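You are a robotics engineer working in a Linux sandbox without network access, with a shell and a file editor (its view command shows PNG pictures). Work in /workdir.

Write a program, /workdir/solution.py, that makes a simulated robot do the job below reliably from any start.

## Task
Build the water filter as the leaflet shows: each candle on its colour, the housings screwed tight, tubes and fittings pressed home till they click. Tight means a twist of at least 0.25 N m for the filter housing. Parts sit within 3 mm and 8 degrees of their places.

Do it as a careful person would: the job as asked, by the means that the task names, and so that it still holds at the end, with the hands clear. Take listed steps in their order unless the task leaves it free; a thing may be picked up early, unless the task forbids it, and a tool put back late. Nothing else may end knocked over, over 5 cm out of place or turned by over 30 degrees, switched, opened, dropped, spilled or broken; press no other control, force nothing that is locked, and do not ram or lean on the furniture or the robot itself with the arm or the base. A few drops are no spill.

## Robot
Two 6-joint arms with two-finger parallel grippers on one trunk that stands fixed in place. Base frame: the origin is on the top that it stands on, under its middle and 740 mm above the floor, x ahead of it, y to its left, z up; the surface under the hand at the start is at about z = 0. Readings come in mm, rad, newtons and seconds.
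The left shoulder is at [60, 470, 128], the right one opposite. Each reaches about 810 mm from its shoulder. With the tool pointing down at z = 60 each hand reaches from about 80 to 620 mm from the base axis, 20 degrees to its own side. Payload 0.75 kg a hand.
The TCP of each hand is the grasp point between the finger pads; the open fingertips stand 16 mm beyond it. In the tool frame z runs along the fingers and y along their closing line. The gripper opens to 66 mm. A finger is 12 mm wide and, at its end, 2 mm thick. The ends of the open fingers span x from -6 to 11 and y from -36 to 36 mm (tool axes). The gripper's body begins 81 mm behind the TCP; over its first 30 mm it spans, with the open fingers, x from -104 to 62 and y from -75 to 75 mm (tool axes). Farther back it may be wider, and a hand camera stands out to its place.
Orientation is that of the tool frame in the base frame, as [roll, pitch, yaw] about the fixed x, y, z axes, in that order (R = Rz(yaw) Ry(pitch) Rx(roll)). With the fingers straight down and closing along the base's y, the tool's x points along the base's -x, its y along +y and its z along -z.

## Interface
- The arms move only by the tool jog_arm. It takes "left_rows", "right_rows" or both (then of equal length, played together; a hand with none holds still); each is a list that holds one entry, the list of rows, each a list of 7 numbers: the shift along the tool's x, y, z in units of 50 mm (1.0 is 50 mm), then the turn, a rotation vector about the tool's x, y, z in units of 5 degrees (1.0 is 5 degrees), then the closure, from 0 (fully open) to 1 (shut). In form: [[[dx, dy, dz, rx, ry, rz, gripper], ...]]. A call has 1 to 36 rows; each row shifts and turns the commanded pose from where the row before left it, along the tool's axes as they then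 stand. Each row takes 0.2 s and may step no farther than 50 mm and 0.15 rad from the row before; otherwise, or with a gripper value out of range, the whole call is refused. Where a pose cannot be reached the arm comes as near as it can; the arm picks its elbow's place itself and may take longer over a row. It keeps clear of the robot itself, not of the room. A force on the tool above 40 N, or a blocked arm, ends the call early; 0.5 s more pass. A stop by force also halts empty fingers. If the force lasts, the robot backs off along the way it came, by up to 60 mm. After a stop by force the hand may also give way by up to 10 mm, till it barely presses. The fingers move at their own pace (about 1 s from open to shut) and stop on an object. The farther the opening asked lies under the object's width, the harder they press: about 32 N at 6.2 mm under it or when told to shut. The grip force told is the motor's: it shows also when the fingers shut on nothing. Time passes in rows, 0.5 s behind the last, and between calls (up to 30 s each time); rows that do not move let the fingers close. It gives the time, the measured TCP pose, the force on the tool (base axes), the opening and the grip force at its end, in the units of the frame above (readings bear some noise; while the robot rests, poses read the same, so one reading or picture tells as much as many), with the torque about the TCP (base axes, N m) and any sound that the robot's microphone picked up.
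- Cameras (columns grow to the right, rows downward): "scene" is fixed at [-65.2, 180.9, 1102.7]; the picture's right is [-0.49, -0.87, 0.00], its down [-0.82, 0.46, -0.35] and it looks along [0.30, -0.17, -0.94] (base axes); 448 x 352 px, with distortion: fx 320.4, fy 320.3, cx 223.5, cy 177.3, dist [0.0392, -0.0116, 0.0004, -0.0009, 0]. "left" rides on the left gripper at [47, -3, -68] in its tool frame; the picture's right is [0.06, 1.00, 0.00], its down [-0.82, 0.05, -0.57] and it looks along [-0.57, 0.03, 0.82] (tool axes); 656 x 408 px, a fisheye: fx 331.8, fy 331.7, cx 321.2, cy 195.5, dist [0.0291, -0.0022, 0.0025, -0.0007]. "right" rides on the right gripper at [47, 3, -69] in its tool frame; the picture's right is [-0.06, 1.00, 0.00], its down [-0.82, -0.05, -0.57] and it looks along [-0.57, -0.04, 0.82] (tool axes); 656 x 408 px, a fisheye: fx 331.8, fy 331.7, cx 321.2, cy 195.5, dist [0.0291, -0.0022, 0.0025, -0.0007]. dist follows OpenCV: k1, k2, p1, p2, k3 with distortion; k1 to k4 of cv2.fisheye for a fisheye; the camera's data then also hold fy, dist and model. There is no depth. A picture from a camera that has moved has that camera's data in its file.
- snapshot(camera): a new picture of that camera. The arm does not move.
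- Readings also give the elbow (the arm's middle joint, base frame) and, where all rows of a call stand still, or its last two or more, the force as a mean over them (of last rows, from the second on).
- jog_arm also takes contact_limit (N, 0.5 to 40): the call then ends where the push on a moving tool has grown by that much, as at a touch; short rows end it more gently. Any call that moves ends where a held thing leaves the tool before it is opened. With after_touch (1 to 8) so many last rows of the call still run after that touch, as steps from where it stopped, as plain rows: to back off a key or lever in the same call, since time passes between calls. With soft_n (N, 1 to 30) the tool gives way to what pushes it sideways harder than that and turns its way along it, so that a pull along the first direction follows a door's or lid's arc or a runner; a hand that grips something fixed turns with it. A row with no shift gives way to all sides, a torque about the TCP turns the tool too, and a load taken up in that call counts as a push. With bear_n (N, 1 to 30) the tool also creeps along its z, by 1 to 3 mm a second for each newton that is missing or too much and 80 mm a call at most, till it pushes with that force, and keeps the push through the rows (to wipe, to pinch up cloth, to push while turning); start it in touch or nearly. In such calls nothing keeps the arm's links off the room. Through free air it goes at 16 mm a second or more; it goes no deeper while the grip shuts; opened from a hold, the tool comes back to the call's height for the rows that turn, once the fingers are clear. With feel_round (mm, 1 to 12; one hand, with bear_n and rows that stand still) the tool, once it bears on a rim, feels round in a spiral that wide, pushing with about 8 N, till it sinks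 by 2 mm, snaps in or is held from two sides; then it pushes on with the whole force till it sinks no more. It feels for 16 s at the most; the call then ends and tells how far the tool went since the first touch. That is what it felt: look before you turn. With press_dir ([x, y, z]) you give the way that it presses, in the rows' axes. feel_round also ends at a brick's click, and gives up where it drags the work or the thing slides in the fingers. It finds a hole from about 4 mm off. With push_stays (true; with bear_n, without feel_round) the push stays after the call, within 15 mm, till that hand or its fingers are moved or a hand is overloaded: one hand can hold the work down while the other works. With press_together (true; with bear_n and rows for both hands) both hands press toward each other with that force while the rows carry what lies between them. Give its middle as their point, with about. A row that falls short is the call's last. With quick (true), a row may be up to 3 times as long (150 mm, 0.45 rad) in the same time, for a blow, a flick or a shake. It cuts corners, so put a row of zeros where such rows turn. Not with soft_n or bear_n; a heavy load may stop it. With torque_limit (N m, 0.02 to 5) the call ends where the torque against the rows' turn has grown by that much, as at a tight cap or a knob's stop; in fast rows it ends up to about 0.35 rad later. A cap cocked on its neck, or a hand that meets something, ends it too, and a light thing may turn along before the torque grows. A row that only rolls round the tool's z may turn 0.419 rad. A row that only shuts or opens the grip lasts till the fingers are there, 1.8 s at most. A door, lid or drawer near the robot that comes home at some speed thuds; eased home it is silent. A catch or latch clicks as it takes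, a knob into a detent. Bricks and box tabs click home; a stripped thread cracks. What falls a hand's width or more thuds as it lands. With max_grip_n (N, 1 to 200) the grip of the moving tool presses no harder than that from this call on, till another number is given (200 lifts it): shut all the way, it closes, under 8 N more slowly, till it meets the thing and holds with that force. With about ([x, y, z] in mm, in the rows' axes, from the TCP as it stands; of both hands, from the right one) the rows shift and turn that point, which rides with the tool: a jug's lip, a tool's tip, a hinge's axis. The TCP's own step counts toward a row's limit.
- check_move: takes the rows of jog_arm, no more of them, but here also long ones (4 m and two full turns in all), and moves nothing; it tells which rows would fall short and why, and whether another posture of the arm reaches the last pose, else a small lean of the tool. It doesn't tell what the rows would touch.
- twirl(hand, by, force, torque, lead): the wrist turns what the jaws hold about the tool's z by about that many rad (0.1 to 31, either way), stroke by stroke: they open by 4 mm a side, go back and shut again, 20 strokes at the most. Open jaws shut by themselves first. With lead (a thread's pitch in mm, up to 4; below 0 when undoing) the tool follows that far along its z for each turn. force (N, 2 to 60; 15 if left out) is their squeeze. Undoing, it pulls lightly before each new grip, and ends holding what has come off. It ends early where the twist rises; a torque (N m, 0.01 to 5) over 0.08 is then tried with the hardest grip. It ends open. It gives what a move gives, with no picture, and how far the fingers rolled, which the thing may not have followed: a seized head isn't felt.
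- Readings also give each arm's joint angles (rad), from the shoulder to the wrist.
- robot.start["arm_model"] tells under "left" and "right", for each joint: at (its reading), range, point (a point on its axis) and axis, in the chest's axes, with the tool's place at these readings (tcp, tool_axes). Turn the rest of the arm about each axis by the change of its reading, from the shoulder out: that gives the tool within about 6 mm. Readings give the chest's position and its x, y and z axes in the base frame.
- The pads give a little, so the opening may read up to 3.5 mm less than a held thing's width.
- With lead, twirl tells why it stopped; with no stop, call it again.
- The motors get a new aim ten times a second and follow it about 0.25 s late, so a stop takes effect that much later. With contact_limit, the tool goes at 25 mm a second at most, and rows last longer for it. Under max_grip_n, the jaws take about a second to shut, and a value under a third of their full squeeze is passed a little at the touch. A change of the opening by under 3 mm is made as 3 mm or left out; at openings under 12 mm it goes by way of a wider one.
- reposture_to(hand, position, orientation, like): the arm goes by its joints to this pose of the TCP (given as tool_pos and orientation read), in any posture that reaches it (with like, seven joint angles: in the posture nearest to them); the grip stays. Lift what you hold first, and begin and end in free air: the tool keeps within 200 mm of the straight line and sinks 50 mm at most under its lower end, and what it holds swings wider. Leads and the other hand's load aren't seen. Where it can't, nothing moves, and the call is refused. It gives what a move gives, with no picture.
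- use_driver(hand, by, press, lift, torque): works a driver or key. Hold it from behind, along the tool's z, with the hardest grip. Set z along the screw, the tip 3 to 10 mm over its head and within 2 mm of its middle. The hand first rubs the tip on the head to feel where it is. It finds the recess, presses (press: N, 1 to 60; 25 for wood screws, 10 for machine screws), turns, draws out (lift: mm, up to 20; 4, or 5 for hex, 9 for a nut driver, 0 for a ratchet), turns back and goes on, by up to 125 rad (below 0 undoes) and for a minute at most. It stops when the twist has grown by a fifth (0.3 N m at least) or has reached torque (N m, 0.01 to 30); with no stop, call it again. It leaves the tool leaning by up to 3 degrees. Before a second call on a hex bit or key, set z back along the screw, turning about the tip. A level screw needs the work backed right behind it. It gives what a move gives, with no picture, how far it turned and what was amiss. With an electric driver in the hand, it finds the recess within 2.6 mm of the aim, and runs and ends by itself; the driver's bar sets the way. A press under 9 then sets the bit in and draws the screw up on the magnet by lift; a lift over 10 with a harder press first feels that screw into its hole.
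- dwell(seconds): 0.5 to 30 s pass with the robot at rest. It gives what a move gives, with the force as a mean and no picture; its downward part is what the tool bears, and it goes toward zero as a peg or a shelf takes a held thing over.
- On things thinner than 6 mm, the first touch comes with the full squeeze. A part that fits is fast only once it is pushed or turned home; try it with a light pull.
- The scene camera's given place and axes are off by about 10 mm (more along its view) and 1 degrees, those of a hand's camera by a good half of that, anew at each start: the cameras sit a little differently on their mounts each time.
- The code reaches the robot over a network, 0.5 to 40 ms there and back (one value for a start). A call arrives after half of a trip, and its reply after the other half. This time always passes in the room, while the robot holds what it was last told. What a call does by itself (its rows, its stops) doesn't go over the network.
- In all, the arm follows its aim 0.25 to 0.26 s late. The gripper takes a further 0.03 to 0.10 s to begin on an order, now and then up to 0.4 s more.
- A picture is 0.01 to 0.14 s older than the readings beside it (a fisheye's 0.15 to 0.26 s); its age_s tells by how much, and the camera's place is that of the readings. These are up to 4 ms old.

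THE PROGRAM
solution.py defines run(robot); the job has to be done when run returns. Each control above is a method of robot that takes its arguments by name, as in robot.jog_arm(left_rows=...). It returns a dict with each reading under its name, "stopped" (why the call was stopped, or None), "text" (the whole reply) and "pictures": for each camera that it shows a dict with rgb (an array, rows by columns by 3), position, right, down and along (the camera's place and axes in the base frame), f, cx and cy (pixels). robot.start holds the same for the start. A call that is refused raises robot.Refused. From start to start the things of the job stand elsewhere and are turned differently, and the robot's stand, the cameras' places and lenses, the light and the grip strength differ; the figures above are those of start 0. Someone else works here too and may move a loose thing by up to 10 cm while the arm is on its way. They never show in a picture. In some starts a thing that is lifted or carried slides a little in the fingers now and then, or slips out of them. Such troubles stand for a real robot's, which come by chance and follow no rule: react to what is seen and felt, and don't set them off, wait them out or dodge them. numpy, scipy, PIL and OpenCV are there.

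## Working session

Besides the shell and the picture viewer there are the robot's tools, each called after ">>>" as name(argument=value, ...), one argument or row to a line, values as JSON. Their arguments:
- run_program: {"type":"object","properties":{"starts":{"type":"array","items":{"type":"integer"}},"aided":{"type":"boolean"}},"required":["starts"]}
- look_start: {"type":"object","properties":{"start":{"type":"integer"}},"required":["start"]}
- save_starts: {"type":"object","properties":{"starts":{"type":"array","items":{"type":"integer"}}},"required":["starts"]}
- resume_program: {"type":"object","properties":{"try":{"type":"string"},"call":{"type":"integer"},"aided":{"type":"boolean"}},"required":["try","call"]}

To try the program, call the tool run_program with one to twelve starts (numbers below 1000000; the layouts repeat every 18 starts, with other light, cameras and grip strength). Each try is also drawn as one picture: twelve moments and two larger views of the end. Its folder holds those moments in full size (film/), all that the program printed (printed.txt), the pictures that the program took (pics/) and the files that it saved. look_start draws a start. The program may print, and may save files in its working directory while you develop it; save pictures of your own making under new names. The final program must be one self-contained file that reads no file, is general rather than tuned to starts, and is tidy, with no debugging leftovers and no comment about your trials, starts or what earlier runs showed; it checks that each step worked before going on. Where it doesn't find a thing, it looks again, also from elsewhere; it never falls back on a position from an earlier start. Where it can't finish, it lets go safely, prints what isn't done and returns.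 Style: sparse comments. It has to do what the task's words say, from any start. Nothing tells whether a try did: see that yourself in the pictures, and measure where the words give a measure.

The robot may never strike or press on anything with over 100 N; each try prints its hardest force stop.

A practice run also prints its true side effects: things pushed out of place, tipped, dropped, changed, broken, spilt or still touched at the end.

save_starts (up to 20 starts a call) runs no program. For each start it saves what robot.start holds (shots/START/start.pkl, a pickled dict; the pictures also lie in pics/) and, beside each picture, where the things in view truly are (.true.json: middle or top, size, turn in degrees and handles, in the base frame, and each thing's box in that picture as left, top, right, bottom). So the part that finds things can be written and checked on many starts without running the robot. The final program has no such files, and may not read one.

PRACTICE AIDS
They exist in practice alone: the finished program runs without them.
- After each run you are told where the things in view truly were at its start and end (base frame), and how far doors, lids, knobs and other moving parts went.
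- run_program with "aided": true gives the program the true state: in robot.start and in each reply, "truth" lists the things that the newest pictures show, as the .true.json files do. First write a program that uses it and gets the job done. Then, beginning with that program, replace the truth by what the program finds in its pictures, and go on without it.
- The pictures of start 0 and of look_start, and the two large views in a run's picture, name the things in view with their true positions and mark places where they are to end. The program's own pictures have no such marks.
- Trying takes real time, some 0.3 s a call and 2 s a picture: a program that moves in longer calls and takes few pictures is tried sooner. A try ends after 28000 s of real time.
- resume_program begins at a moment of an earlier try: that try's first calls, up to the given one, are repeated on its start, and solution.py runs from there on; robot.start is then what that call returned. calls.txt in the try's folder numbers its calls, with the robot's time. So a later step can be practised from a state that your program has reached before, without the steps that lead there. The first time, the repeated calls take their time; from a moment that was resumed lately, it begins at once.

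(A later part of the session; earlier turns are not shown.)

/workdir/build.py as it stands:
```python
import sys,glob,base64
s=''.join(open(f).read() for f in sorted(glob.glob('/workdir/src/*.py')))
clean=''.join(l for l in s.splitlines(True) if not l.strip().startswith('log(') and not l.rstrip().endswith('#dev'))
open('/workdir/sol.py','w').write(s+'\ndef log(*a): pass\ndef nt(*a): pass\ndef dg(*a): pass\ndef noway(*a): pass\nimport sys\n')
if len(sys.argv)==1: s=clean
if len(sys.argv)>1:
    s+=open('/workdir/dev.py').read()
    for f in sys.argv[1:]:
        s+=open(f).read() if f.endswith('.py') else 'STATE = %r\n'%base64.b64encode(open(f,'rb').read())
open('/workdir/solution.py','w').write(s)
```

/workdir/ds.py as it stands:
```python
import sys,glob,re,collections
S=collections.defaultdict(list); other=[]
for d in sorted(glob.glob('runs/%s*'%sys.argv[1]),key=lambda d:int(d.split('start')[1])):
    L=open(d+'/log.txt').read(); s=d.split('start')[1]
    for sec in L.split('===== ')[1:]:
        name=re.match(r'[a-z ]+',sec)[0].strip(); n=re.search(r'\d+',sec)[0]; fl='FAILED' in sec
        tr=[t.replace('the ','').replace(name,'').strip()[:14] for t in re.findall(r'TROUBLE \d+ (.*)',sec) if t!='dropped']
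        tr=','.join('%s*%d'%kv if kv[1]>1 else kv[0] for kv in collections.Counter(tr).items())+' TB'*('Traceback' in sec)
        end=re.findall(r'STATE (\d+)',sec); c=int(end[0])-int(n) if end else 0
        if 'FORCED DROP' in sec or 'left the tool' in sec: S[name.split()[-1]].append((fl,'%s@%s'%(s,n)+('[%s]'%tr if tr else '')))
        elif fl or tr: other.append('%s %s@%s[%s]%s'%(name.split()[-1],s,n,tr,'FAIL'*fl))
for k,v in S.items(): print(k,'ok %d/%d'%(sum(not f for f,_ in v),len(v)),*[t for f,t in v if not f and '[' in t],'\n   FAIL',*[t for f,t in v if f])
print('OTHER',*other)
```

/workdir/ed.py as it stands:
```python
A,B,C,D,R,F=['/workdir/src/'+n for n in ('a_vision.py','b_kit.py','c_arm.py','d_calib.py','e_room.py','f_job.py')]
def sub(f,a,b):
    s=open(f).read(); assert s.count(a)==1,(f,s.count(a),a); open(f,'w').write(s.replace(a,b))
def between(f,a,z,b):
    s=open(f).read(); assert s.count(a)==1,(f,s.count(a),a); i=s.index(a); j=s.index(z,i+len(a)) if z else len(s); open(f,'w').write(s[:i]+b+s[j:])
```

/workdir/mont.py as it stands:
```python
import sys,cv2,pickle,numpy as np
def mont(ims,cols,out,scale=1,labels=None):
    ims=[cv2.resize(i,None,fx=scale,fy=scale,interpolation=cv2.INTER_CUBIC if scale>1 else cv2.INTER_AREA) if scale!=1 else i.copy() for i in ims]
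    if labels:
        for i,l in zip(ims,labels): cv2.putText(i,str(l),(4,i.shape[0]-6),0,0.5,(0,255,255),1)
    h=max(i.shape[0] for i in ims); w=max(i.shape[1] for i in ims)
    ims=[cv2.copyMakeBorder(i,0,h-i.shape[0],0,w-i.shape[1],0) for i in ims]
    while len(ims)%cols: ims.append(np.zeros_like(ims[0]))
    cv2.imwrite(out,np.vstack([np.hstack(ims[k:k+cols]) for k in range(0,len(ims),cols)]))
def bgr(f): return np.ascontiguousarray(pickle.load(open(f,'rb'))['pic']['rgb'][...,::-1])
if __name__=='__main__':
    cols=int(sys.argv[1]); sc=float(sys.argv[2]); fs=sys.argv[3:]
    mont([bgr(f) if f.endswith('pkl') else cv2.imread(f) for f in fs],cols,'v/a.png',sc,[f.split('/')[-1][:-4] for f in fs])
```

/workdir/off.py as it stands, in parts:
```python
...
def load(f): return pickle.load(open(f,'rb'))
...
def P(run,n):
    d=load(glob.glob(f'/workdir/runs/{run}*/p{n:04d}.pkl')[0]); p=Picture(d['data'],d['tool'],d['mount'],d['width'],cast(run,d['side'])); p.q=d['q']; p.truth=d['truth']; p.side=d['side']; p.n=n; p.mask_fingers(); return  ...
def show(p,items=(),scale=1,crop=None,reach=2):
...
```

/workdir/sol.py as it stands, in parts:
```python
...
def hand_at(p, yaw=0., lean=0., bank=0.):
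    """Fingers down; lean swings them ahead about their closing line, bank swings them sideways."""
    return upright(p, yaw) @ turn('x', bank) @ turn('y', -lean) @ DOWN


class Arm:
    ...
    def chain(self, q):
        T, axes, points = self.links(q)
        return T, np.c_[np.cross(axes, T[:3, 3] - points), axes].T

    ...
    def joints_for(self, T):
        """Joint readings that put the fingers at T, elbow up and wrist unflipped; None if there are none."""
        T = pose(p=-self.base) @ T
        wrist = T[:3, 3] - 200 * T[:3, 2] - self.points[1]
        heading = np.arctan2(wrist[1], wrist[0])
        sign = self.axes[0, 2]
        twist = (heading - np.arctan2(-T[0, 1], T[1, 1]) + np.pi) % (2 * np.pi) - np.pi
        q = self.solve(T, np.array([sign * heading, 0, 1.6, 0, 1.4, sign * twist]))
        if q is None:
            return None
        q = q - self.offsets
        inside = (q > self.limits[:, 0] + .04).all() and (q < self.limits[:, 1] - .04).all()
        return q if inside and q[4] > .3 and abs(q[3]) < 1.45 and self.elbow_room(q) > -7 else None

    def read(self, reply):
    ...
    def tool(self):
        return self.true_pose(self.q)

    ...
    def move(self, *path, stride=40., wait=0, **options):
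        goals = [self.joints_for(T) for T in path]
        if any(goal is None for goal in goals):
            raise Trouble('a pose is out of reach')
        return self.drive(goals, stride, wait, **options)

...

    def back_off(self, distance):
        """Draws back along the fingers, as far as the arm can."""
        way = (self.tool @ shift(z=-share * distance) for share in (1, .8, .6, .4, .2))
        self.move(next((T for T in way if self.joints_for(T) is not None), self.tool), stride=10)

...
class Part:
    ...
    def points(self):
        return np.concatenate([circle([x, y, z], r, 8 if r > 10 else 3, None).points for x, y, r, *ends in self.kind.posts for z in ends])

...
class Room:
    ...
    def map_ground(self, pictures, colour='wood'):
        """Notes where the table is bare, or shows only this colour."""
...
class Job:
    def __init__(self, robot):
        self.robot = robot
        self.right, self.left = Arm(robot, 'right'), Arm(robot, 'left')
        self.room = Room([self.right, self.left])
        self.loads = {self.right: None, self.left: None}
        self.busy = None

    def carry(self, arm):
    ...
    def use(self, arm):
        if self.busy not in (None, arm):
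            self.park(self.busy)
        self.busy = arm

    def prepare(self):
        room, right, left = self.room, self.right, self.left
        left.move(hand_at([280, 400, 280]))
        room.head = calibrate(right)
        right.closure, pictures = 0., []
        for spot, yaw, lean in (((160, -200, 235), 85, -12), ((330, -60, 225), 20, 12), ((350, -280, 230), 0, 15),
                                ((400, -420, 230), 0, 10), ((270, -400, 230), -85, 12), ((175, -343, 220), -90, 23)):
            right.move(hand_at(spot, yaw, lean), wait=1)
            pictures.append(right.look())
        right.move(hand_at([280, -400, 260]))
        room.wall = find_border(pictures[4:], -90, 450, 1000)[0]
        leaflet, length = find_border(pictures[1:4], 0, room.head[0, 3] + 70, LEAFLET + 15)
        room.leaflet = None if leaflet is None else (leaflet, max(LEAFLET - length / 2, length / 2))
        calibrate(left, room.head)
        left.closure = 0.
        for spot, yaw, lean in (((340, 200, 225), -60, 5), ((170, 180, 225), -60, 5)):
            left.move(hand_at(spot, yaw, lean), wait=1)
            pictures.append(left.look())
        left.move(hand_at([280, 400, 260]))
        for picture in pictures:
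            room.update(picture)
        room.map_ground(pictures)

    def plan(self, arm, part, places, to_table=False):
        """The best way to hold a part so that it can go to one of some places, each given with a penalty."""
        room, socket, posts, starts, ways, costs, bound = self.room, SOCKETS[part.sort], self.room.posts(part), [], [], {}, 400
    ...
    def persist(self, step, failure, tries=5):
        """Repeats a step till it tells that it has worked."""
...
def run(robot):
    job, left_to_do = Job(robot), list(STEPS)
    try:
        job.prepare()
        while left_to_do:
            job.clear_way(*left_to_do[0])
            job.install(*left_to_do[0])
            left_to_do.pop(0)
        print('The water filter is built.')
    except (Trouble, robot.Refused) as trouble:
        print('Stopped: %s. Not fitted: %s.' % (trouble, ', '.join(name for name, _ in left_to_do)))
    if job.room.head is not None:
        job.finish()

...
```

View /workdir/v/a.png

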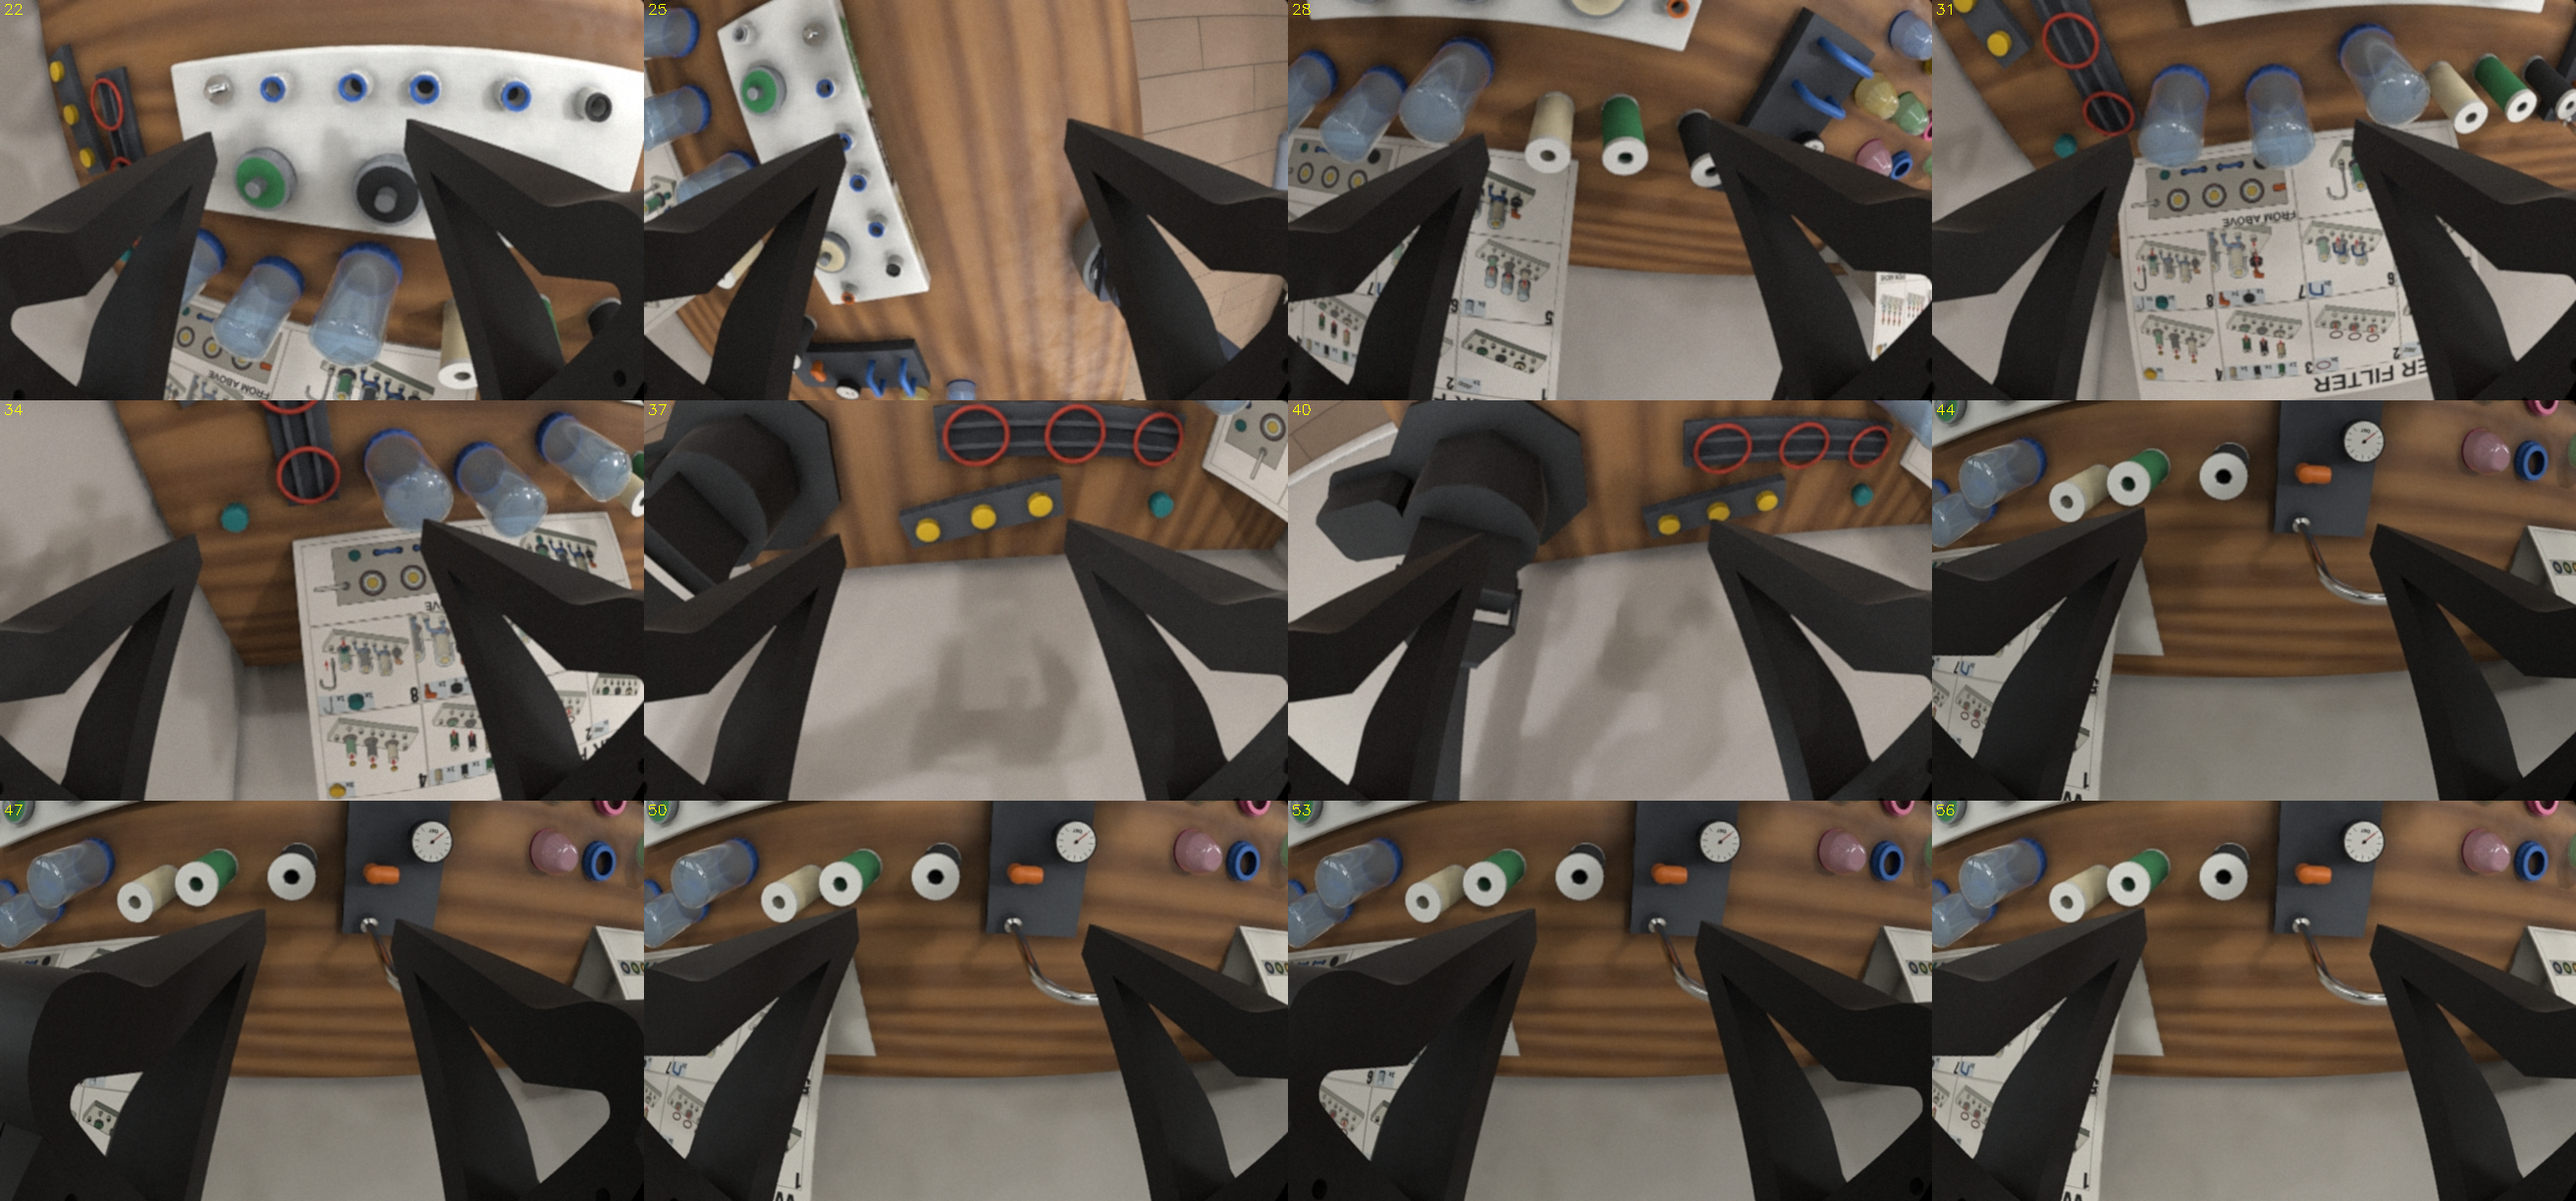

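```bash
cd /workdir && python3 ds.py 034; grep -H "SPOUT" runs/034*/log.txt | cut -c15-140
```

```text
candle ok 8/11 109@362[sits badly in ] 117@243[hand does not *4] 117@447[hand does not *4,there is no cl,right arm was ] 
   FAIL 110@302[cannot be reac*9] 115@301[hand does not *7,there is no cl*2] 120@199[hand does not *8]
bung ok 6/6 109@709[right arm was ] 120@521[hand does not *2,cannot be reac] 
   FAIL
housing ok 1/1 109@957[right arm was ] 
   FAIL
gauge ok 7/11 110@1275[is not where i] 
   FAIL 109@1120[no  is found*4] 112@839[no  is found*3] 115@1303[no  is found,is not where i*2] 116@796[no  is found*3]
elbow ok 9/11 120@1463[head is not wh] 
   FAIL 110@1541[cannot be reac*9] 111@899[cannot be reac*9]
tube ok 4/4 
   FAIL
ring ok 1/1 112@128[right arm was ,hand does not *2,a pose is out ] 
   FAIL
OTHER bung 110@552[hand does not ,right arm was ]FAIL housing 110@983[no  stands rea] bung 115@606[]FAIL bung 118@577[no  stands rea,no  is found*4]FAIL bung 120@768[hand does not *8,is not where i]FAIL
109/log.txt: SPOUT DROP 1570 [ 330.73 -309.27   72.98]
110/log.txt: SPOUT DROP 1712 [ 333.42 -304.8   128.15]
111/log.txt: SPOUT AT 1094 [-0.23  0.89 -1.27  0.36  0.17  3.4 ] 39 90
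111/log.txt: SPOUT AT 1097 [ 4.51  3.16 -1.44  1.33 -2.11 -0.77] 64 118
112/log.txt: SPOUT DROP 1219 [ 386.93 -284.95   99.63]
114/log.txt: SPOUT DROP 1030 [ 297.12 -201.98  169.89]
115/log.txt: SPOUT DROP 1718 [486.58  67.46  39.7 ]
116/log.txt: SPOUT DROP 1199 [317.72  23.24 147.98]
117/log.txt: SPOUT DROP 1517 [ 461.69 -210.04   83.15]
118/log.txt: SPOUT DROP 1427 [502.79 116.96  83.39]
119/log.txt: SPOUT AT 1121 [ 0.06  0.86 -1.19  0.59 -0.1   0.41] 45 89
119/log.txt: SPOUT AT 1124 [-1.02  1.88 -0.25  0.77  0.49  2.53] 65 116
120/log.txt: SPOUT DROP 1624 [ 323.16 -182.49  164.27]
```

```bash
cd /workdir && python3 - <<'E'
from off import *
import json
for n in (44,47,50,53,56):
    d=load(f'runs/034_start113/p{n:04d}.pkl'); print(n,d['q'],d['tool'][:3,3],d['tool'][:3,2],d['tool'][:3,1])
for n in (44,47,50,53,56):
    d=load(f'runs/034_start114/p{n:04d}.pkl'); print(n,d['q'],d['tool'][:3,3])
j=json.load(open('runs/034_start113/pics/000_left.json')); print(j)
E
sed -n '1,3p;41,56p' runs/034_start113/calls.txt | tr '\n' ';'; cat runs/034_start113/printed.txt | head -5; grep -l "blocked" runs/*/log.txt | wc -l;  grep -h "blocked" runs/*/log.txt | grep -E "#[0-9]{1,2} " | head
```

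```text
44 [0.82 0.87 0.02 0.01 2.22 0.82] [404.61  97.77 266.33] [ 0.02 -0.03 -1.  ] [ 0.    1.   -0.03]
47 [0.82 0.87 0.02 0.01 2.22 0.82] [404.61  97.77 266.33] [ 0.02 -0.03 -1.  ] [ 0.    1.   -0.03]
50 [0.82 0.87 0.02 0.01 2.22 0.82] [404.61  97.77 266.33] [ 0.02 -0.03 -1.  ] [ 0.    1.   -0.03]
53 [0.82 0.87 0.02 0.01 2.22 0.82] [404.61  97.77 266.33] [ 0.02 -0.03 -1.  ] [ 0.    1.   -0.03]
56 [0.82 0.87 0.02 0.01 2.22 0.82] [404.61  97.77 266.33] [ 0.02 -0.03 -1.  ] [ 0.    1.   -0.03]
44 [ 1.12  0.35  1.12  0.02  1.52 -0.19] [268.1  30.2 222.7]
47 [ 1.26  0.34  1.29 -0.07  1.04  0.13] [237.2 -46.  193.5]
50 [1.24 0.29 1.29 0.05 1.17 0.98] [221.4 -23.8 210.7]
53 [ 1.08  0.51  0.9   0.15  1.61 -0.92] [277.4  -1.3 212.4]
56 [ 1.12  0.53  0.88 -0.01  1.73 -0.28] [277.8  21.  204.9]
{'position': [306.5, 31.7, 291.5], 'right': [-0.0503, 0.9983, 0.0316], 'down': [0.8302, 0.0242, 0.557], 'along': [0.5553, 0.0543, -0.8299], 'f': 331.8, 'cx': 321.2, 'cy': 195.5, 'fy': 331.7, 'dist': [0.0291, -0.0022, 0.0025, -0.0007], 'model': 'fisheye', 'age_s': 0.191}
1 3.4 s jog_arm;2 4.9 s jog_arm;3 5.7 s jog_arm;41 47.1 s jog_arm;42 48.1 s jog_arm;43 48.8 s jog_arm;44 48.9 s snapshot;45 50.1 s jog_arm;46 50.9 s jog_arm;47 50.9 s snapshot;48 52.2 s jog_arm;49 52.9 s jog_arm;50 53.0 s snapshot;51 54.2 s jog_arm;52 55.0 s jog_arm;53 55.0 s snapshot;54 55.8 s jog_arm;55 56.5 s jog_arm;56 56.5 s snapshot;Traceback (most recent call last):
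  File "<frozen runpy>", line 203, in _run_module_as_main
  File "<frozen runpy>", line 88, in _run_code
10
   #72 t=96 jog_arm stopped in row 18 (right hand): the arm was blocked (upper arm on something outside); the commanded pose is now the measured one ['the right upper arm leant on something, up to 35 N', 'hardest press of base, trunk or arm so far: 32 N']
   #1 t=3 jog_arm stopped in row 10 (left hand): the arm was blocked []
```

View /workdir/runs/034_start113/film.png

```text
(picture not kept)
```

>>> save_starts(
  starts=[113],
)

```text
shots/113: start.pkl, pics/000_scene.true.json, pics/000_right.true.json, pics/000_left.true.json
```

```bash
cd /workdir && python3 - <<'E'
from off import *
s=load('shots/113/start.pkl'); print(s['left_joint angles'],s['left_tool_pos'],s['arm_model']['left']['range'])
class Rb: start=s
a=Arm(Rb,'left')
for e in np.arange(0,.7,.1):
    q=a.q.copy(); q[2]=e; T=a.chain(q)[0]; print(round(e,1),round(np.linalg.norm(T[:3,3]-200*T[:3,2]-a.points[1]),1),end=' | ')
print()
for f in sorted(glob.glob('shots/*/start.pkl'),key=lambda f:int(f.split('/')[1])):
    s=load(f); print(f.split('/')[1],np.round(s['left_tool_pos']),s['left_joint angles'][3],np.round(s['right_tool_pos']),s['right_joint angles'][3])
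import json
rows=[]
for d in glob.glob('runs/0[23]*'):
    try: l=json.load(open(d+'/pics/000_left.json'))['position']; r=json.load(open(d+'/pics/000_right.json'))['position']
    except Exception: continue
    rows.append((round(np.linalg.norm(np.add(l,[47,0,132])-[60,470,128])),round(np.linalg.norm(np.add(r,[47,0,132])-[60,-470,128])),int(d.split('start')[1])))
print(sorted(set(rows))[-15:]); print(sorted(set(rows),key=lambda r:r[1])[-5:])
E
```

```text
[0.977, 0.878, 0.0, 0.182, 0.002, 2.122, 0.969] [352.0, 36.7, 221.3] [[-3.05433, 3.05433], [-1.81514, 1.22173], [0.0, 0.0], [0.03491, 3.10669], [-3.05433, 3.05433], [-1.8326, 2.19911], [-3.05433, 3.05433]]
0.0 603.0 | 0.1 605.2 | 0.2 605.9 | 0.3 605.1 | 0.4 602.8 | 0.5 599.0 | 0.6 593.7 | 
0 [396. 471. 263.] 1.524 [ 281. -390.  270.] 1.82
1 [394. 469. 201.] 1.737 [ 261. -328.  349.] 1.459
2 [397. 470. 303.] 1.356 [ 255. -393.  310.] 1.724
3 [300. 470. 315.] 1.628 [ 288. -303.  321.] 1.475
4 [287.   8. 234.] 0.394 [ 263. -327.  345.] 1.468
5 [286.  29. 234.] 0.71 [ 292. -301.  327.] 1.431
6 [396. 471. 291.] 1.41 [ 324. -465.  299.] 1.625
7 [394. 470. 202.] 1.737 [ 277. -314.  330.] 1.484
8 [394. 468. 202.] 1.735 [ 268. -323.  344.] 1.459
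9 [286.  26. 234.] 0.67 [ 271. -320.  365.] 1.339
10 [287.  18. 233.] 0.571 [ 322. -403.  268.] 1.724
11 [396. 470. 266.] 1.515 [ 367. -474.  273.] 1.592
12 [300. 471. 322.] 1.599 [ 321. -457.  328.] 1.511
13 [396. 469. 276.] 1.471 [ 390. -420.  282.] 1.459
14 [396. 472. 278.] 1.464 [ 244. -381.  284.] 1.843
15 [396. 470. 304.] 1.354 [ 340. -389.  311.] 1.491
16 [300. 471. 309.] 1.653 [ 335. -396.  316.] 1.492
17 [396. 469. 306.] 1.346 [ 321. -357.  313.] 1.508
30 [396. 472. 287.] 1.428 [ 320. -426.  294.] 1.648
32 [396. 472. 284.] 1.442 [ 346. -482.  290.] 1.597
36 [396. 471. 288.] 1.424 [ 314. -360.  295.] 1.604
113 [352.  37. 221.] 0.182 [ 313. -278.  327.] 1.321
[(595, 522, 41), (596, 454, 106), (599, 460, 108), (600, 454, 107), (600, 483, 89), (602, 472, 43), (602, 483, 28), (603, 461, 97), (603, 484, 18), (603, 488, 4), (604, 429, 69), (605, 485, 101), (605, 494, 65), (605, 513, 113), (606, 458, 25)]
[(589, 511, 9), (434, 513, 52), (605, 513, 113), (465, 516, 46), (595, 522, 41)]
```

```bash
cd /workdir && python3 - <<'E'
from ed import *
sub(C,"return q if inside and q[4] > .3 and","return q if inside and q[2] > .4 and q[4] > .3 and")
sub(C,'''    def back_off(self''','''    def unbend(self, T):
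        """Takes a nearly straight arm to T by its joints; on a straight path its elbow could fold the wrong way."""
        if self.q[2] < .6:
            angles = Rotation.from_matrix(T[:3, :3]).as_euler('xyz')
            with suppress(self.robot.Refused):
                self.read(self.robot.reposture_to(hand=self.side, position=T[:3, 3].tolist(), orientation=angles.tolist(),
                                                  like=np.insert(self.joints_for(T), 2, 0).tolist()))

    def back_off(self''')
sub(F,'''        self.busy = None
''','''        self.busy = self.right
''')
sub(F,"if self.busy not in (None, arm):","if self.busy is not arm:")
sub(F,'''        left.move(hand_at([280, 400, 280]))
''','''        left.unbend(hand_at([280, 400, 280]))
        right.unbend(hand_at([280, -400, 280]))
        left.move(hand_at([280, 400, 280]))
''')
sub(F,'''        room.map_ground(pictures)

    def plan''','''        room.map_ground(pictures)
        return True

    def plan''')
sub(F,"        job.prepare()\n","        job.persist(job.prepare, 'the work place cannot be made out', 3)\n")
E
sec(){ awk -v a="$2" '/^=====/{p=($0~" "a" ")} p' runs/034_start$1/log.txt | cut -c1-190 | sed 's/  */ /g' | head -$3; }; sec 120 199 36; echo; sec 118 577 8; grep -n -E "=====|FORCED|left the tool" runs/034_start118/log.txt | sed -n 6,16p | cut -c1-150
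```

```text
===== black candle 199 240.9
 plan right 8 lean 30 from [ 0.13 0.49 -0.86] to [ 0.43 0.25 -0.87] 36.5
 track 205 [1.47 0.12 0.1 0.23 0.1 0. ] 112 122
 track 208 [-0.4 0.26 -0.23 0.06 0.13 0. ] 92 120
 at [ 0.07 0.04 0.26 0.65 0.18 -0.12] [ -7.6 -10. 0.8]
 width 36.7 33.1
 #212 t=256 jog_arm ['heard: thud']
 FORCED DROP 212 [378.23 -7.28 167.01]
 TROUBLE 213 dropped
 sought 217 4 [array([437.72, 2.08, 18.49])]
 lies 226 [427.4 37.84 19.03] 89.9606904074641 0.5257621687235421 328 383 TRUE [438.0, -1.0] z[-1.0, 39.0] tilt 90 yaw 17.0
 relay? 318.56269726938325 156.8946519589597
 plan right 157 lean 105 from [ 0.62 -0.08 -0.78] to [-0.27 -0.29 -0.92] 36.5
 tight way -2.5384436716226197 226
 track 229 [-2.13 -1.2 -0.46 0.4 0.12 -0.21] 82 141
 track 232 [ 1.61 -0.32 -0.64 0.13 0.04 0.57] 107 142
 at [-4.1 -3.12 7.06 0.45 -0.71 -0.08] [-18.2 -17.3 22.6]
 TROUBLE 238 the hand does not get to the black candle
 sought 244 3 [array([437.59, 1.76, 16.44])]
 lies 253 [426.71 37.32 18.88] 89.96355713951972 0.3804664366361443 351 390 TRUE [438.0, -1.0] z[-1.0, 39.0] tilt 90 yaw 17.0
 relay? 302.9563331576439 188.0203509849608
 plan right 188 lean 105 from [ 0.62 -0.07 -0.78] to [-0.27 -0.29 -0.92] 36.5
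 track 256 [-1.84 -0.93 -0.48 0.4 0.12 -0.93] 87 141
 track 259 [ 1.56 0.03 -0.33 0.18 0.06 0.42] 108 141
 at [-2.68 -3.25 6. 0.57 -0.35 -0.17] [-10.6 -6.7 23.8]
 TROUBLE 265 the hand does not get to the black candle
 sought 271 2 [array([437.84, 1.65, 16.48])]
 lies 280 [450.1 -34.17 19.45] 90.03369641762097 0.9015466519624731 345 386 TRUE [438.0, -1.0] z[-1.0, 39.0] tilt 90 yaw 17.0
 relay? inf 222.5812597296179
 plan right 223 lean 75 from [ 0.62 -0.07 -0.78] to [ 0.26 -0.01 -0.97] 36.5
 track 283 [-2.51 -0.45 -0.5 0.27 0.09 -0.82] 78 142
 track 286 [ 1.69 -0.49 -0.89 0.21 0.06 0.53] 101 141
 at [-3.05 -2.28 7.25 0.45 -0.58 0.07] [-13.9 -3.3 31.4]
 TROUBLE 292 the hand does not get to the black candle
 sought 298 7 [array([437.07, 1.56, 18.94])]
 lies 307 [427.88 38.05 19.49] 89.95732688428288 0.9856300071518653 357 396 TRUE [438.0, -1.0] z[-1.0, 39.0] tilt 90 yaw 17.0

===== bung 577 815.2
 confirm 580 [0. 0. 0. 0. 0. 0.] 0 70
 not seen 580
 confirm 583 [0. 0. 0. 0. 0. 0.] 0 65
 not seen 583
 confirm 586 [0. 0. 0. 0. 0. 0.] 0 71
 not seen 586
 TROUBLE 586 no bung stands ready
98: FORCED DROP 277 [ 318.45 -175.26  121.4 ]
133:===== green candle 364 483.9
155:===== slide 400
164:===== bung 421 542.8
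188:===== bung 456 590.5
195: FORCED DROP 469 [ 352.92 -248.3   139.18]
240:===== bung 577 815.2
346:===== housing 868 1311.4
375:===== housing 947 1445.7
404:===== housing 1036 1578.7
434:===== tube 1112 1705.6
```

>>> save_starts(
  starts=[500,501,502,503,504,505,506,507,508,509,510,511,512,513,514,515,516,517,518,519],
)

```text
shots/500: start.pkl, pics/000_scene.true.json, pics/000_right.true.json, pics/000_left.true.json
shots/501: start.pkl, pics/000_scene.true.json, pics/000_right.true.json, pics/000_left.true.json
shots/502: start.pkl, pics/000_scene.true.json, pics/000_right.true.json, pics/000_left.true.json
shots/503: start.pkl, pics/000_scene.true.json, pics/000_right.true.json, pics/000_left.true.json
shots/504: start.pkl, pics/000_scene.true.json, pics/000_right.true.json, pics/000_left.true.json
shots/505: start.pkl, pics/000_scene.true.json, pics/000_right.true.json, pics/000_left.true.json
shots/506: start.pkl, pics/000_scene.true.json, pics/000_right.true.json, pics/000_left.true.json
shots/507: start.pkl, pics/000_scene.true.json, pics/000_right.true.json, pics/000_left.true.json
shots/508: start.pkl, pics/000_scene.true.json, pics/000_right.true.json, pics/000_left.true.json
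shots/509: start.pkl, pics/000_scene.true.json, pics/000_right.true.json, pics/000_left.true.json
shots/510: start.pkl, pics/000_scene.true.json, pics/000_right.true.json, pics/000_left.true.json
shots/511: start.pkl, pics/000_scene.true.json, pics/000_right.true.json, pics/000_left.true.json
shots/512: start.pkl, pics/000_scene.true.json, pics/000_right.true.json, pics/000_left.true.json
shots/513: start.pkl, pics/000_scene.true.json, pics/000_right.true.json, pics/000_left.true.json
shots/514: start.pkl, pics/000_scene.true.json, pics/000_right.true.json, pics/000_left.true.json
shots/515: start.pkl, pics/000_scene.true.json, pics/000_right.true.json, pics/000_left.true.json
shots/516: start.pkl, pics/000_scene.true.json, pics/000_right.true.json, pics/000_left.true.json
shots/517: start.pkl, pics/000_scene.true.json, pics/000_right.true.json, pics/000_left.true.json
shots/518: start.pkl, pics/000_scene.true.json, pics/000_right.true.json, pics/000_left.true.json
shots/519: start.pkl, pics/000_scene.true.json, pics/000_right.true.json, pics/000_left.true.json
```

```bash
cd /workdir && python3 build.py exp.py && python3 - <<'E'
from off import *
for f in sorted(glob.glob('shots/*/start.pkl'),key=lambda f:int(f.split('/')[1])):
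    s=load(f)
    class Rb: start=s
    l,r=Arm(Rb,'left'),Arm(Rb,'right'); l.elbow_room=lambda q:9
    if l.q[2]<.8 or r.q[2]<1.2 or r.tool[2,3]<240:
        g=l.joints_for(hand_at([280,400,280]))
        print(f.split('/')[1],l.q[2].round(2),l.tool[:3,3].round(),r.q[2].round(2),r.tool[:3,3].round(),np.array([l.chain(q)[0][2,3] for q in np.linspace(l.q,g,6)]).round(),max(l.chain(q)[0][0,3] for q in np.linspace(l.q,g,9)).round())
E
grep -E "lies|TROUBLE|plan| lay" runs/034_start120/log.txt | awk '/lies/{n=$2} n>300&&n<480' | cut -c1-110 | sed 's/  */ /g' | tail -12; sed -n 195,240p runs/034_start118/log.txt | grep -E "lies|TROUBLE|plan| lay|heard" | cut -c1-150| sed 's/  */ /g'; cat sh.py; python3 sh.py 4 120/220 120/229 120/232 118/463 118/474 118/580 $(grep -E "lies" runs/034_start110/log.txt | awk '$2>302{print "110/"$2-6; exit}') $(grep -E "lies" runs/034_start115/log.txt | awk '$2>301{print "115/"$2-6; exit}') $(grep -E "lies" runs/034_start117/log.txt | awk '$2>243{print "117/"$2-6; exit}') $(grep -E "lies" runs/034_start117/log.txt | awk '$2>447{print "117/"$2-6; exit}') $(grep -E "lies" runs/034_start110/log.txt | awk '$2>1541{print "110/"$2-6; exit}') $(grep -E "lies" runs/034_start111/log.txt | awk '$2>899{print "111/"$2-6; exit}')
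```

```text
4 0.39 [287.   8. 234.] 1.47 [ 263. -327.  345.] [234. 272. 297. 307. 302. 280.] 358.0
5 0.71 [286.  29. 234.] 1.43 [ 292. -301.  327.] [234. 265. 285. 295. 293. 280.] 345.0
9 0.67 [286.  26. 234.] 1.34 [ 271. -320.  365.] [234. 265. 287. 297. 294. 280.] 347.0
10 0.57 [287.  18. 233.] 1.73 [ 322. -403.  268.] [233. 267. 290. 300. 297. 280.] 351.0
113 0.18 [352.  37. 221.] 1.32 [ 313. -278.  327.] [221. 267. 298. 312. 306. 280.] 391.0
501 0.55 [287.  16. 234.] 1.76 [ 289. -381.  279.] [234. 268. 291. 301. 298. 280.] 352.0
503 0.53 [287.  15. 234.] 1.6 [ 336. -321.  265.] [234. 269. 292. 302. 298. 280.] 352.0
509 0.53 [287.  16. 234.] 1.34 [ 272. -227.  319.] [234. 269. 292. 302. 298. 280.] 352.0
513 1.65 [395. 469. 229.] 1.48 [ 425. -398.  236.] [229. 242. 254. 264. 273. 280.] 395.0
514 0.5 [287.  13. 234.] 1.41 [ 264. -325.  356.] [234. 269. 293. 303. 299. 280.] 354.0
 plan right 225 lean 90 from [ 0.56 0.18 -0.81] to [-0. -0. -1.] 36.5
 TROUBLE 401 the hand does not get to the black candle
 lies 416 [426.72 37.27 18.81] 89.96565245289536 0.31300804982223696 328 390 TRUE [438.0, -1.0] z[-1.0, 39.0
 plan right 244 lean 90 from [ 0.56 0.18 -0.81] to [-0. -0. -1.] 36.5
 TROUBLE 428 the hand does not get to the black candle
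 lies 443 [426.73 37.54 19.37] 89.96404139097422 0.8682180888910089 328 385 TRUE [438.0, -1.0] z[-1.0, 39.0]
 plan right 242 lean 90 from [ 0.29 0.1 -0.95] to [ 0. 0. -1.] 36.5
 lay 457 [ 137.5 -192. 18.5] 90.0
 lies 477 [ 59.76 -193.31 18.21] 89.99461257061212 -0.29312036010834674 535 565 TRUE [96.0, -194.0] z[-5.0,
 plan right 2 lean 20 from [ 0.19 0.29 -0.94] to [ 0.24 0.24 -0.94] 36.5
 plan right 14 lean 25 from [-0.22 -0.36 -0.91] to [-0.3 0.3 -0.91] 22.5
 TROUBLE 537 dropped
 TROUBLE 470 dropped
 lies 487 [ 334.79 -401.49 16.96] 176.17748439700676 -0.7995357487643602 322 366 TRUE [327.0, -390.0] z[0.0, 17.0] tilt 180 yaw 57.0
 plan right 93 lean 180 from [ 0.05 -0.04 -1. ] to [-0. -0. -1.] 22.5
 lay 497 [ 100. -152. 17.] 180.0
 lies 517 [ 99.62 -152.18 16.98] 179.98886699467036 -0.023279334144703574 277 363 TRUE [82.0, -148.0] z[0.0, 17.0] tilt 180 yaw 133.0
 plan right 71 lean 140 from [-0.25 -0.59 -0.77] to [-0.53 -0.59 -0.61] 22.5
 lay 526 [ 108.64 -153.72 12. ] 90.0
 lies 546 [ 106.12 -149.27 11.69] 90.00066774475032 -0.305657515360755 259 290 TRUE [81.0, -150.0] z[-4.0, 28.0] tilt 90 yaw -53.0
 plan right 17 lean 35 from [ 0.68 0.46 -0.57] to [ 0.15 -0.55 -0.82] 22.5
from idx import *
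import sys
def pic(a):
    s,n=a.split('/'); return PP((sorted(glob.glob('runs/*_start'+s))[-1][5:],int(n)))
if __name__=='__main__': mont([show(pic(a)) for a in sys.argv[2:]],int(sys.argv[1]),'v/a.png')Traceback (most recent call last):
  File "/workdir/sh.py", line 5, in <module>
    if __name__=='__main__': mont([show(pic(a)) for a in sys.argv[2:]],int(sys.argv[1]),'v/a.png')
                                        ~~~^^^
  File "/workdir/sh.py", line 4, in pic
    s,n=a.split('/'); return PP((sorted(glob.glob('runs/*_start'+s))[-1][5:],int(n)))
                             ~~^^^^^^^^^^^^^^^^^^^^^^^^^^^^^^^^^^^^^^^^^^^^^^^^^^^^^^
  File "/workdir/idx.py", line 19, in PP
    d=load(f'/workdir/runs/{k[0]}/p{k[1]:04d}.pkl'); p=Picture(d['data'],d['tool'],d['mount'],d['width'],cast(k[0],d['side'])); p.q=d['q']; p.truth=d['truth']; p.side=d['side']; p.n='%s/%d'%(k[0][9:],k[1]); p.mask_fingers(); return p
  File "/workdir/off.py", line 5, in load
    def load(f): return pickle.load(open(f,'rb'))
                                    ~~~~^^^^^^^^
FileNotFoundError: [Errno 2] No such file or directory: '/workdir/runs/034_start118/p0463.pkl'
```

View /workdir/v/a.png

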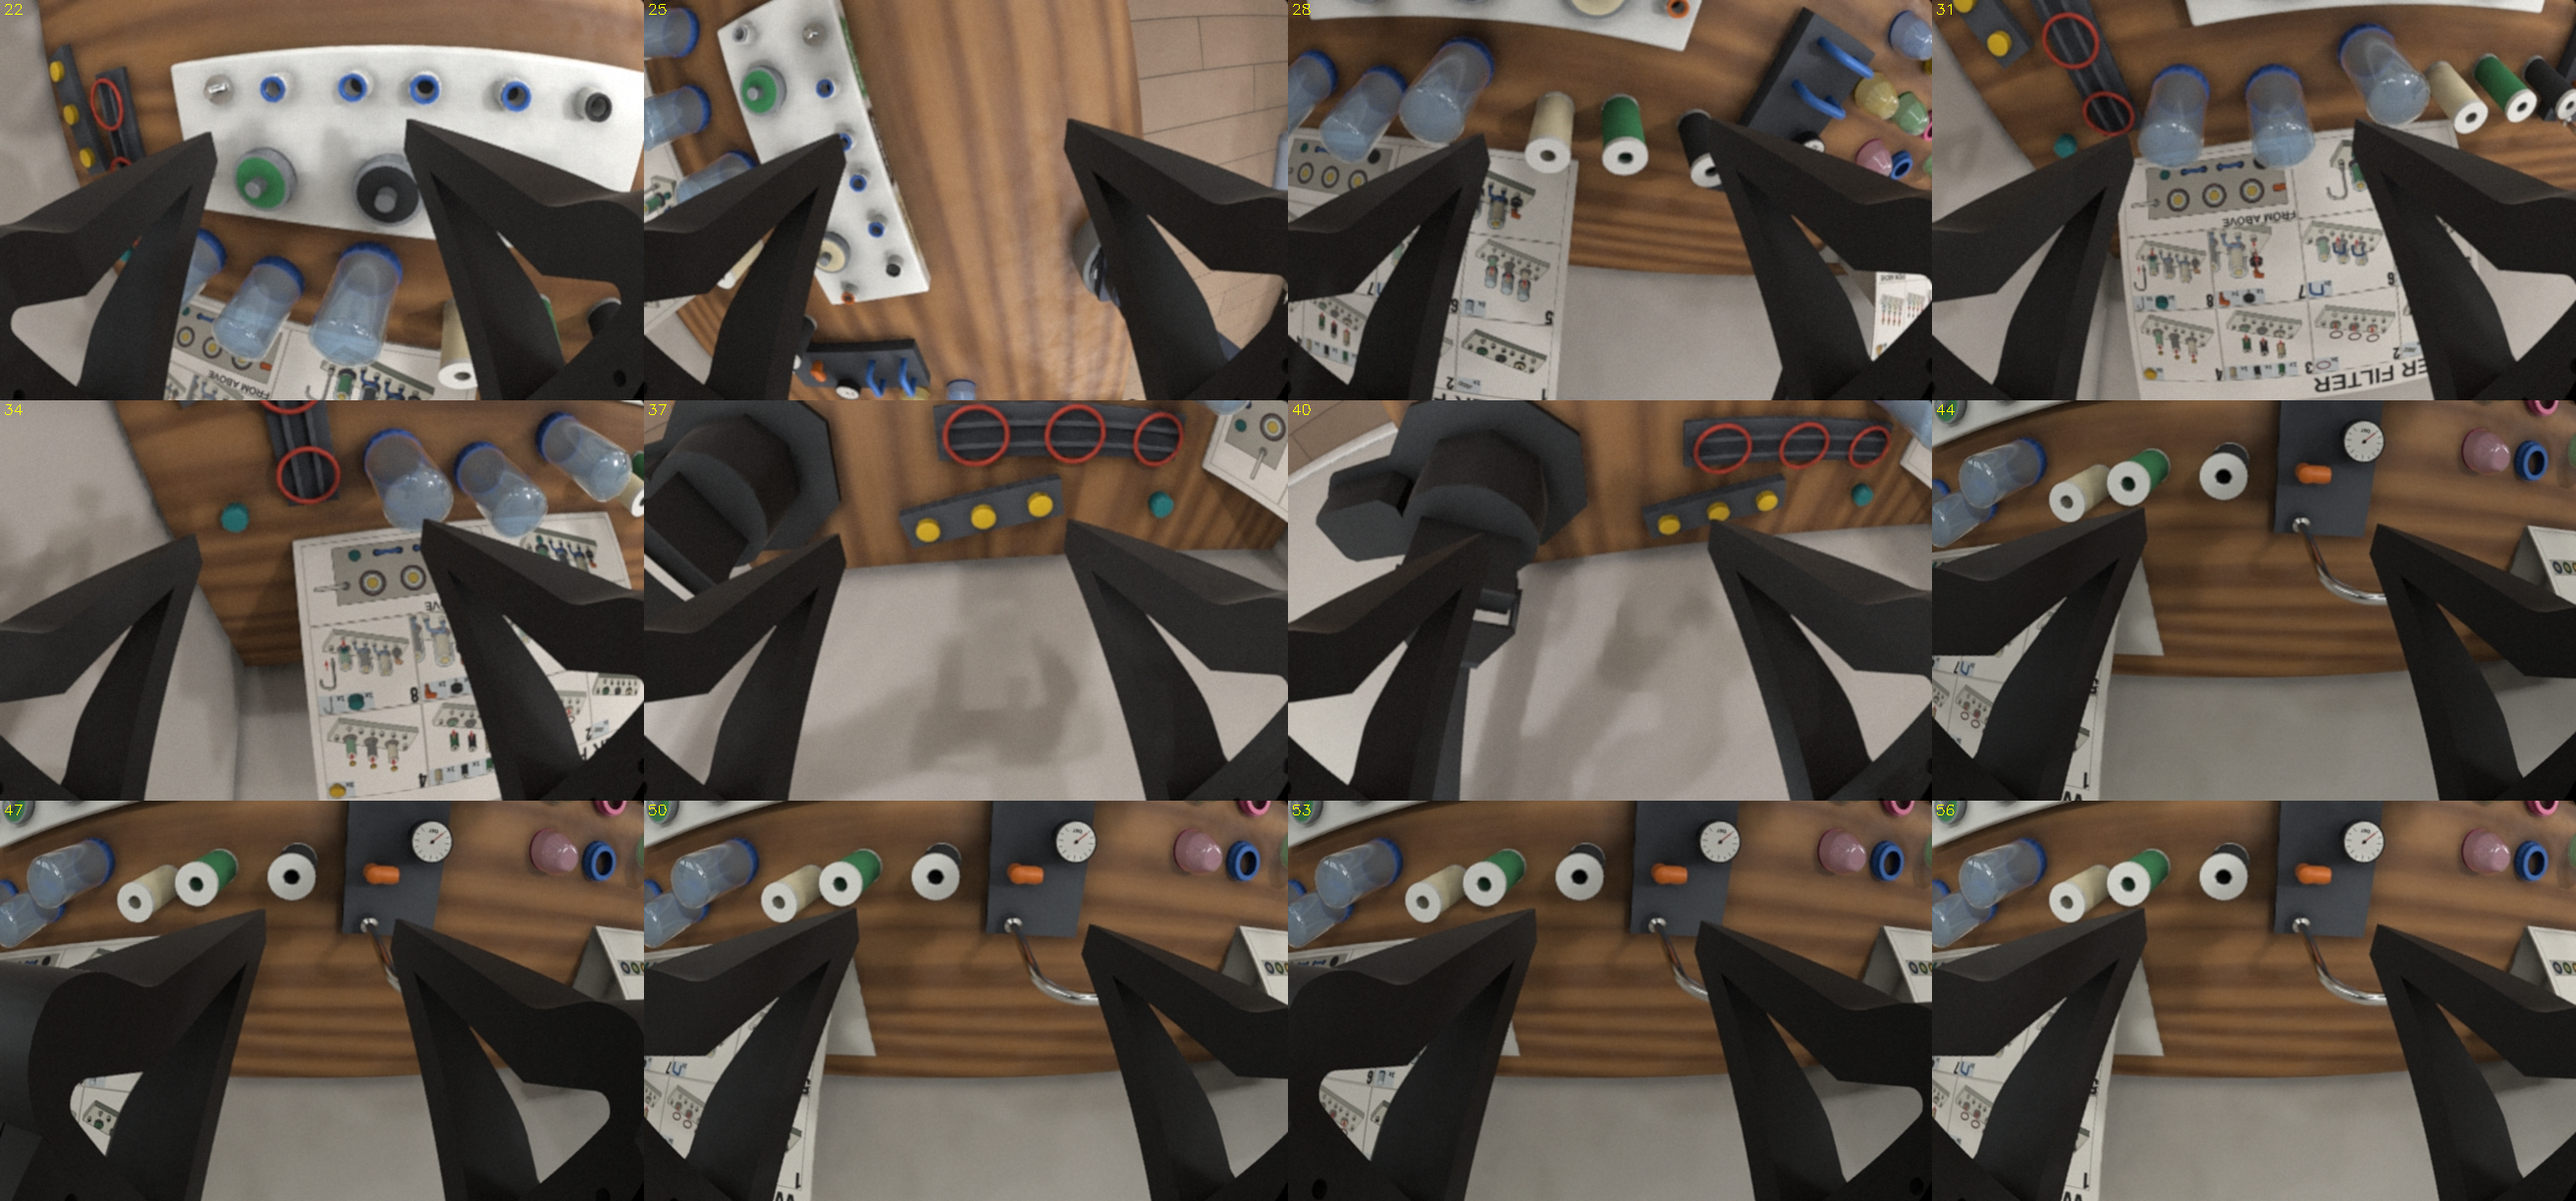

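```bash
cd /workdir && cat > sh.py <<'E'
from off import *
import sys
def pic(a):
    s,n=a.split('/'); run=sorted(glob.glob('runs/*_start'+s))[-1]
    n=min(k for k in (int(f[-8:-4]) for f in glob.glob(run+'/p[0-9]*.pkl')) if k>=int(n)); p=P(run[5:],n); p.n='%s/%d'%(s,n); return p
if __name__=='__main__': mont([show(pic(a)) for a in sys.argv[2:]],int(sys.argv[1]),'v/a.png',min(1,2.5/int(sys.argv[1])))
E
rm v/a.png; f(){ grep -E "^ lies" runs/034_start$1/log.txt | awk -v a=$2 -v s=$1 '$2>a{print s"/"$2-6; exit}'; }; python3 sh.py 4 120/220 120/229 120/232 118/457 118/463 118/580 $(f 110 302) $(f 115 301) $(f 117 243) $(f 117 447) $(f 110 1541) $(f 111 899); for a in "115 301" "117 243" "117 447"; do set -- $a; awk -v a="$2" '/^=====/{p=($0~" "a" ")} p' runs/034_start$1/log.txt | grep -E "^ (at|plan)" | head -8 | sed 's/  */ /g' | cut -c1-100 | paste - -; echo; done
```

```text
 plan right 5 lean 20 from [ 0.19 0.3 -0.94] to [ 0.24 0.24 -0.94] 36.5	 at [ 0.03 -0.26 0.42 0.01 0.09 -0.05] [ -9. -10.7 -0.8]
 plan right 236 lean 130 from [ 0.4 -0.5 -0.77] to [-0.44 -0.63 -0.64] 36.5	 at [-6.12 0.36 36.93 3.45 -0.48 0.74] [1.2 4.3 2.3]
 plan right 250 lean 130 from [ 0.4 -0.5 -0.77] to [-0.22 -0.73 -0.64] 36.5	 at [-5.35 -0.2 36.22 3.31 -0.7 0.55] [-3.2 -8.3 -0.1]
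 plan right 227 lean 45 from [ 0.44 -0.55 -0.71] to [-0. -0.71 -0.71] 36.5	 at [-0.51 -1.2 34.53 3.36 -0.54 -0.18] [0.1 1.7 1.1]

 plan right 6 lean 20 from [ 0.18 0.3 -0.94] to [ 0.24 0.24 -0.94] 36.5	 at [-0.16 0.56 0.34 -0.8 -0.23 -0.05] [-4.1 -6.1 0.3]
 plan right 94 lean 75 from [-0.33 0.53 -0.78] to [-0.21 -0.15 -0.97] 36.5	 at [-4.46 0.29 7.09 0.02 -0.78 0.19] [ 0.5 -3.2 13.6]
 plan right 100 lean 60 from [-0.14 0.7 -0.7 ] to [ 0.51 0.25 -0.82] 36.5	 at [-5.93 -2.25 7.46 0.14 -1.24 -0.15] [ -1.7 -14.1 24.5]
 plan right 82 lean 75 from [ 0.39 0.04 -0.92] to [ 0.25 -0.31 -0.92] 36.5	 at [20.14 8.68 26.87 -0.87 4.09 -1.73] [-11. -17.6 -1.1]

 plan right 2 lean 10 from [ 0.09 0.16 -0.98] to [ 0.15 0.09 -0.98] 36.5	 at [-0.41 -0.16 -0.19 -0.01 0.05 0.2 ] [-8.1 -9.5 0. ]
 plan right 196 lean 60 from [ 0.47 -0.54 -0.7 ] to [ 0.49 -0.28 -0.82] 36.5	 at [ 1.07 -1.66 5.04 0.56 0.33 -0.06] [-5.4 6.3 16. ]
 plan right 227 lean 105 from [ 0.22 -0.58 -0.78] to [ 0.21 0.15 -0.97] 36.5	 plan right 233 lean 50 from [ 0.61 -0.49 -0.62] to [-0.76 0.12 -0.64] 36.5
 at [ 1.77 -1.98 4.71 0.77 0.62 0.55] [ 2.3 12.9 9.9]	 plan right 32 lean 45 from [ 0.7 -0.42 -0.57] to [-0.07 0.7 -0.71] 36.5
```

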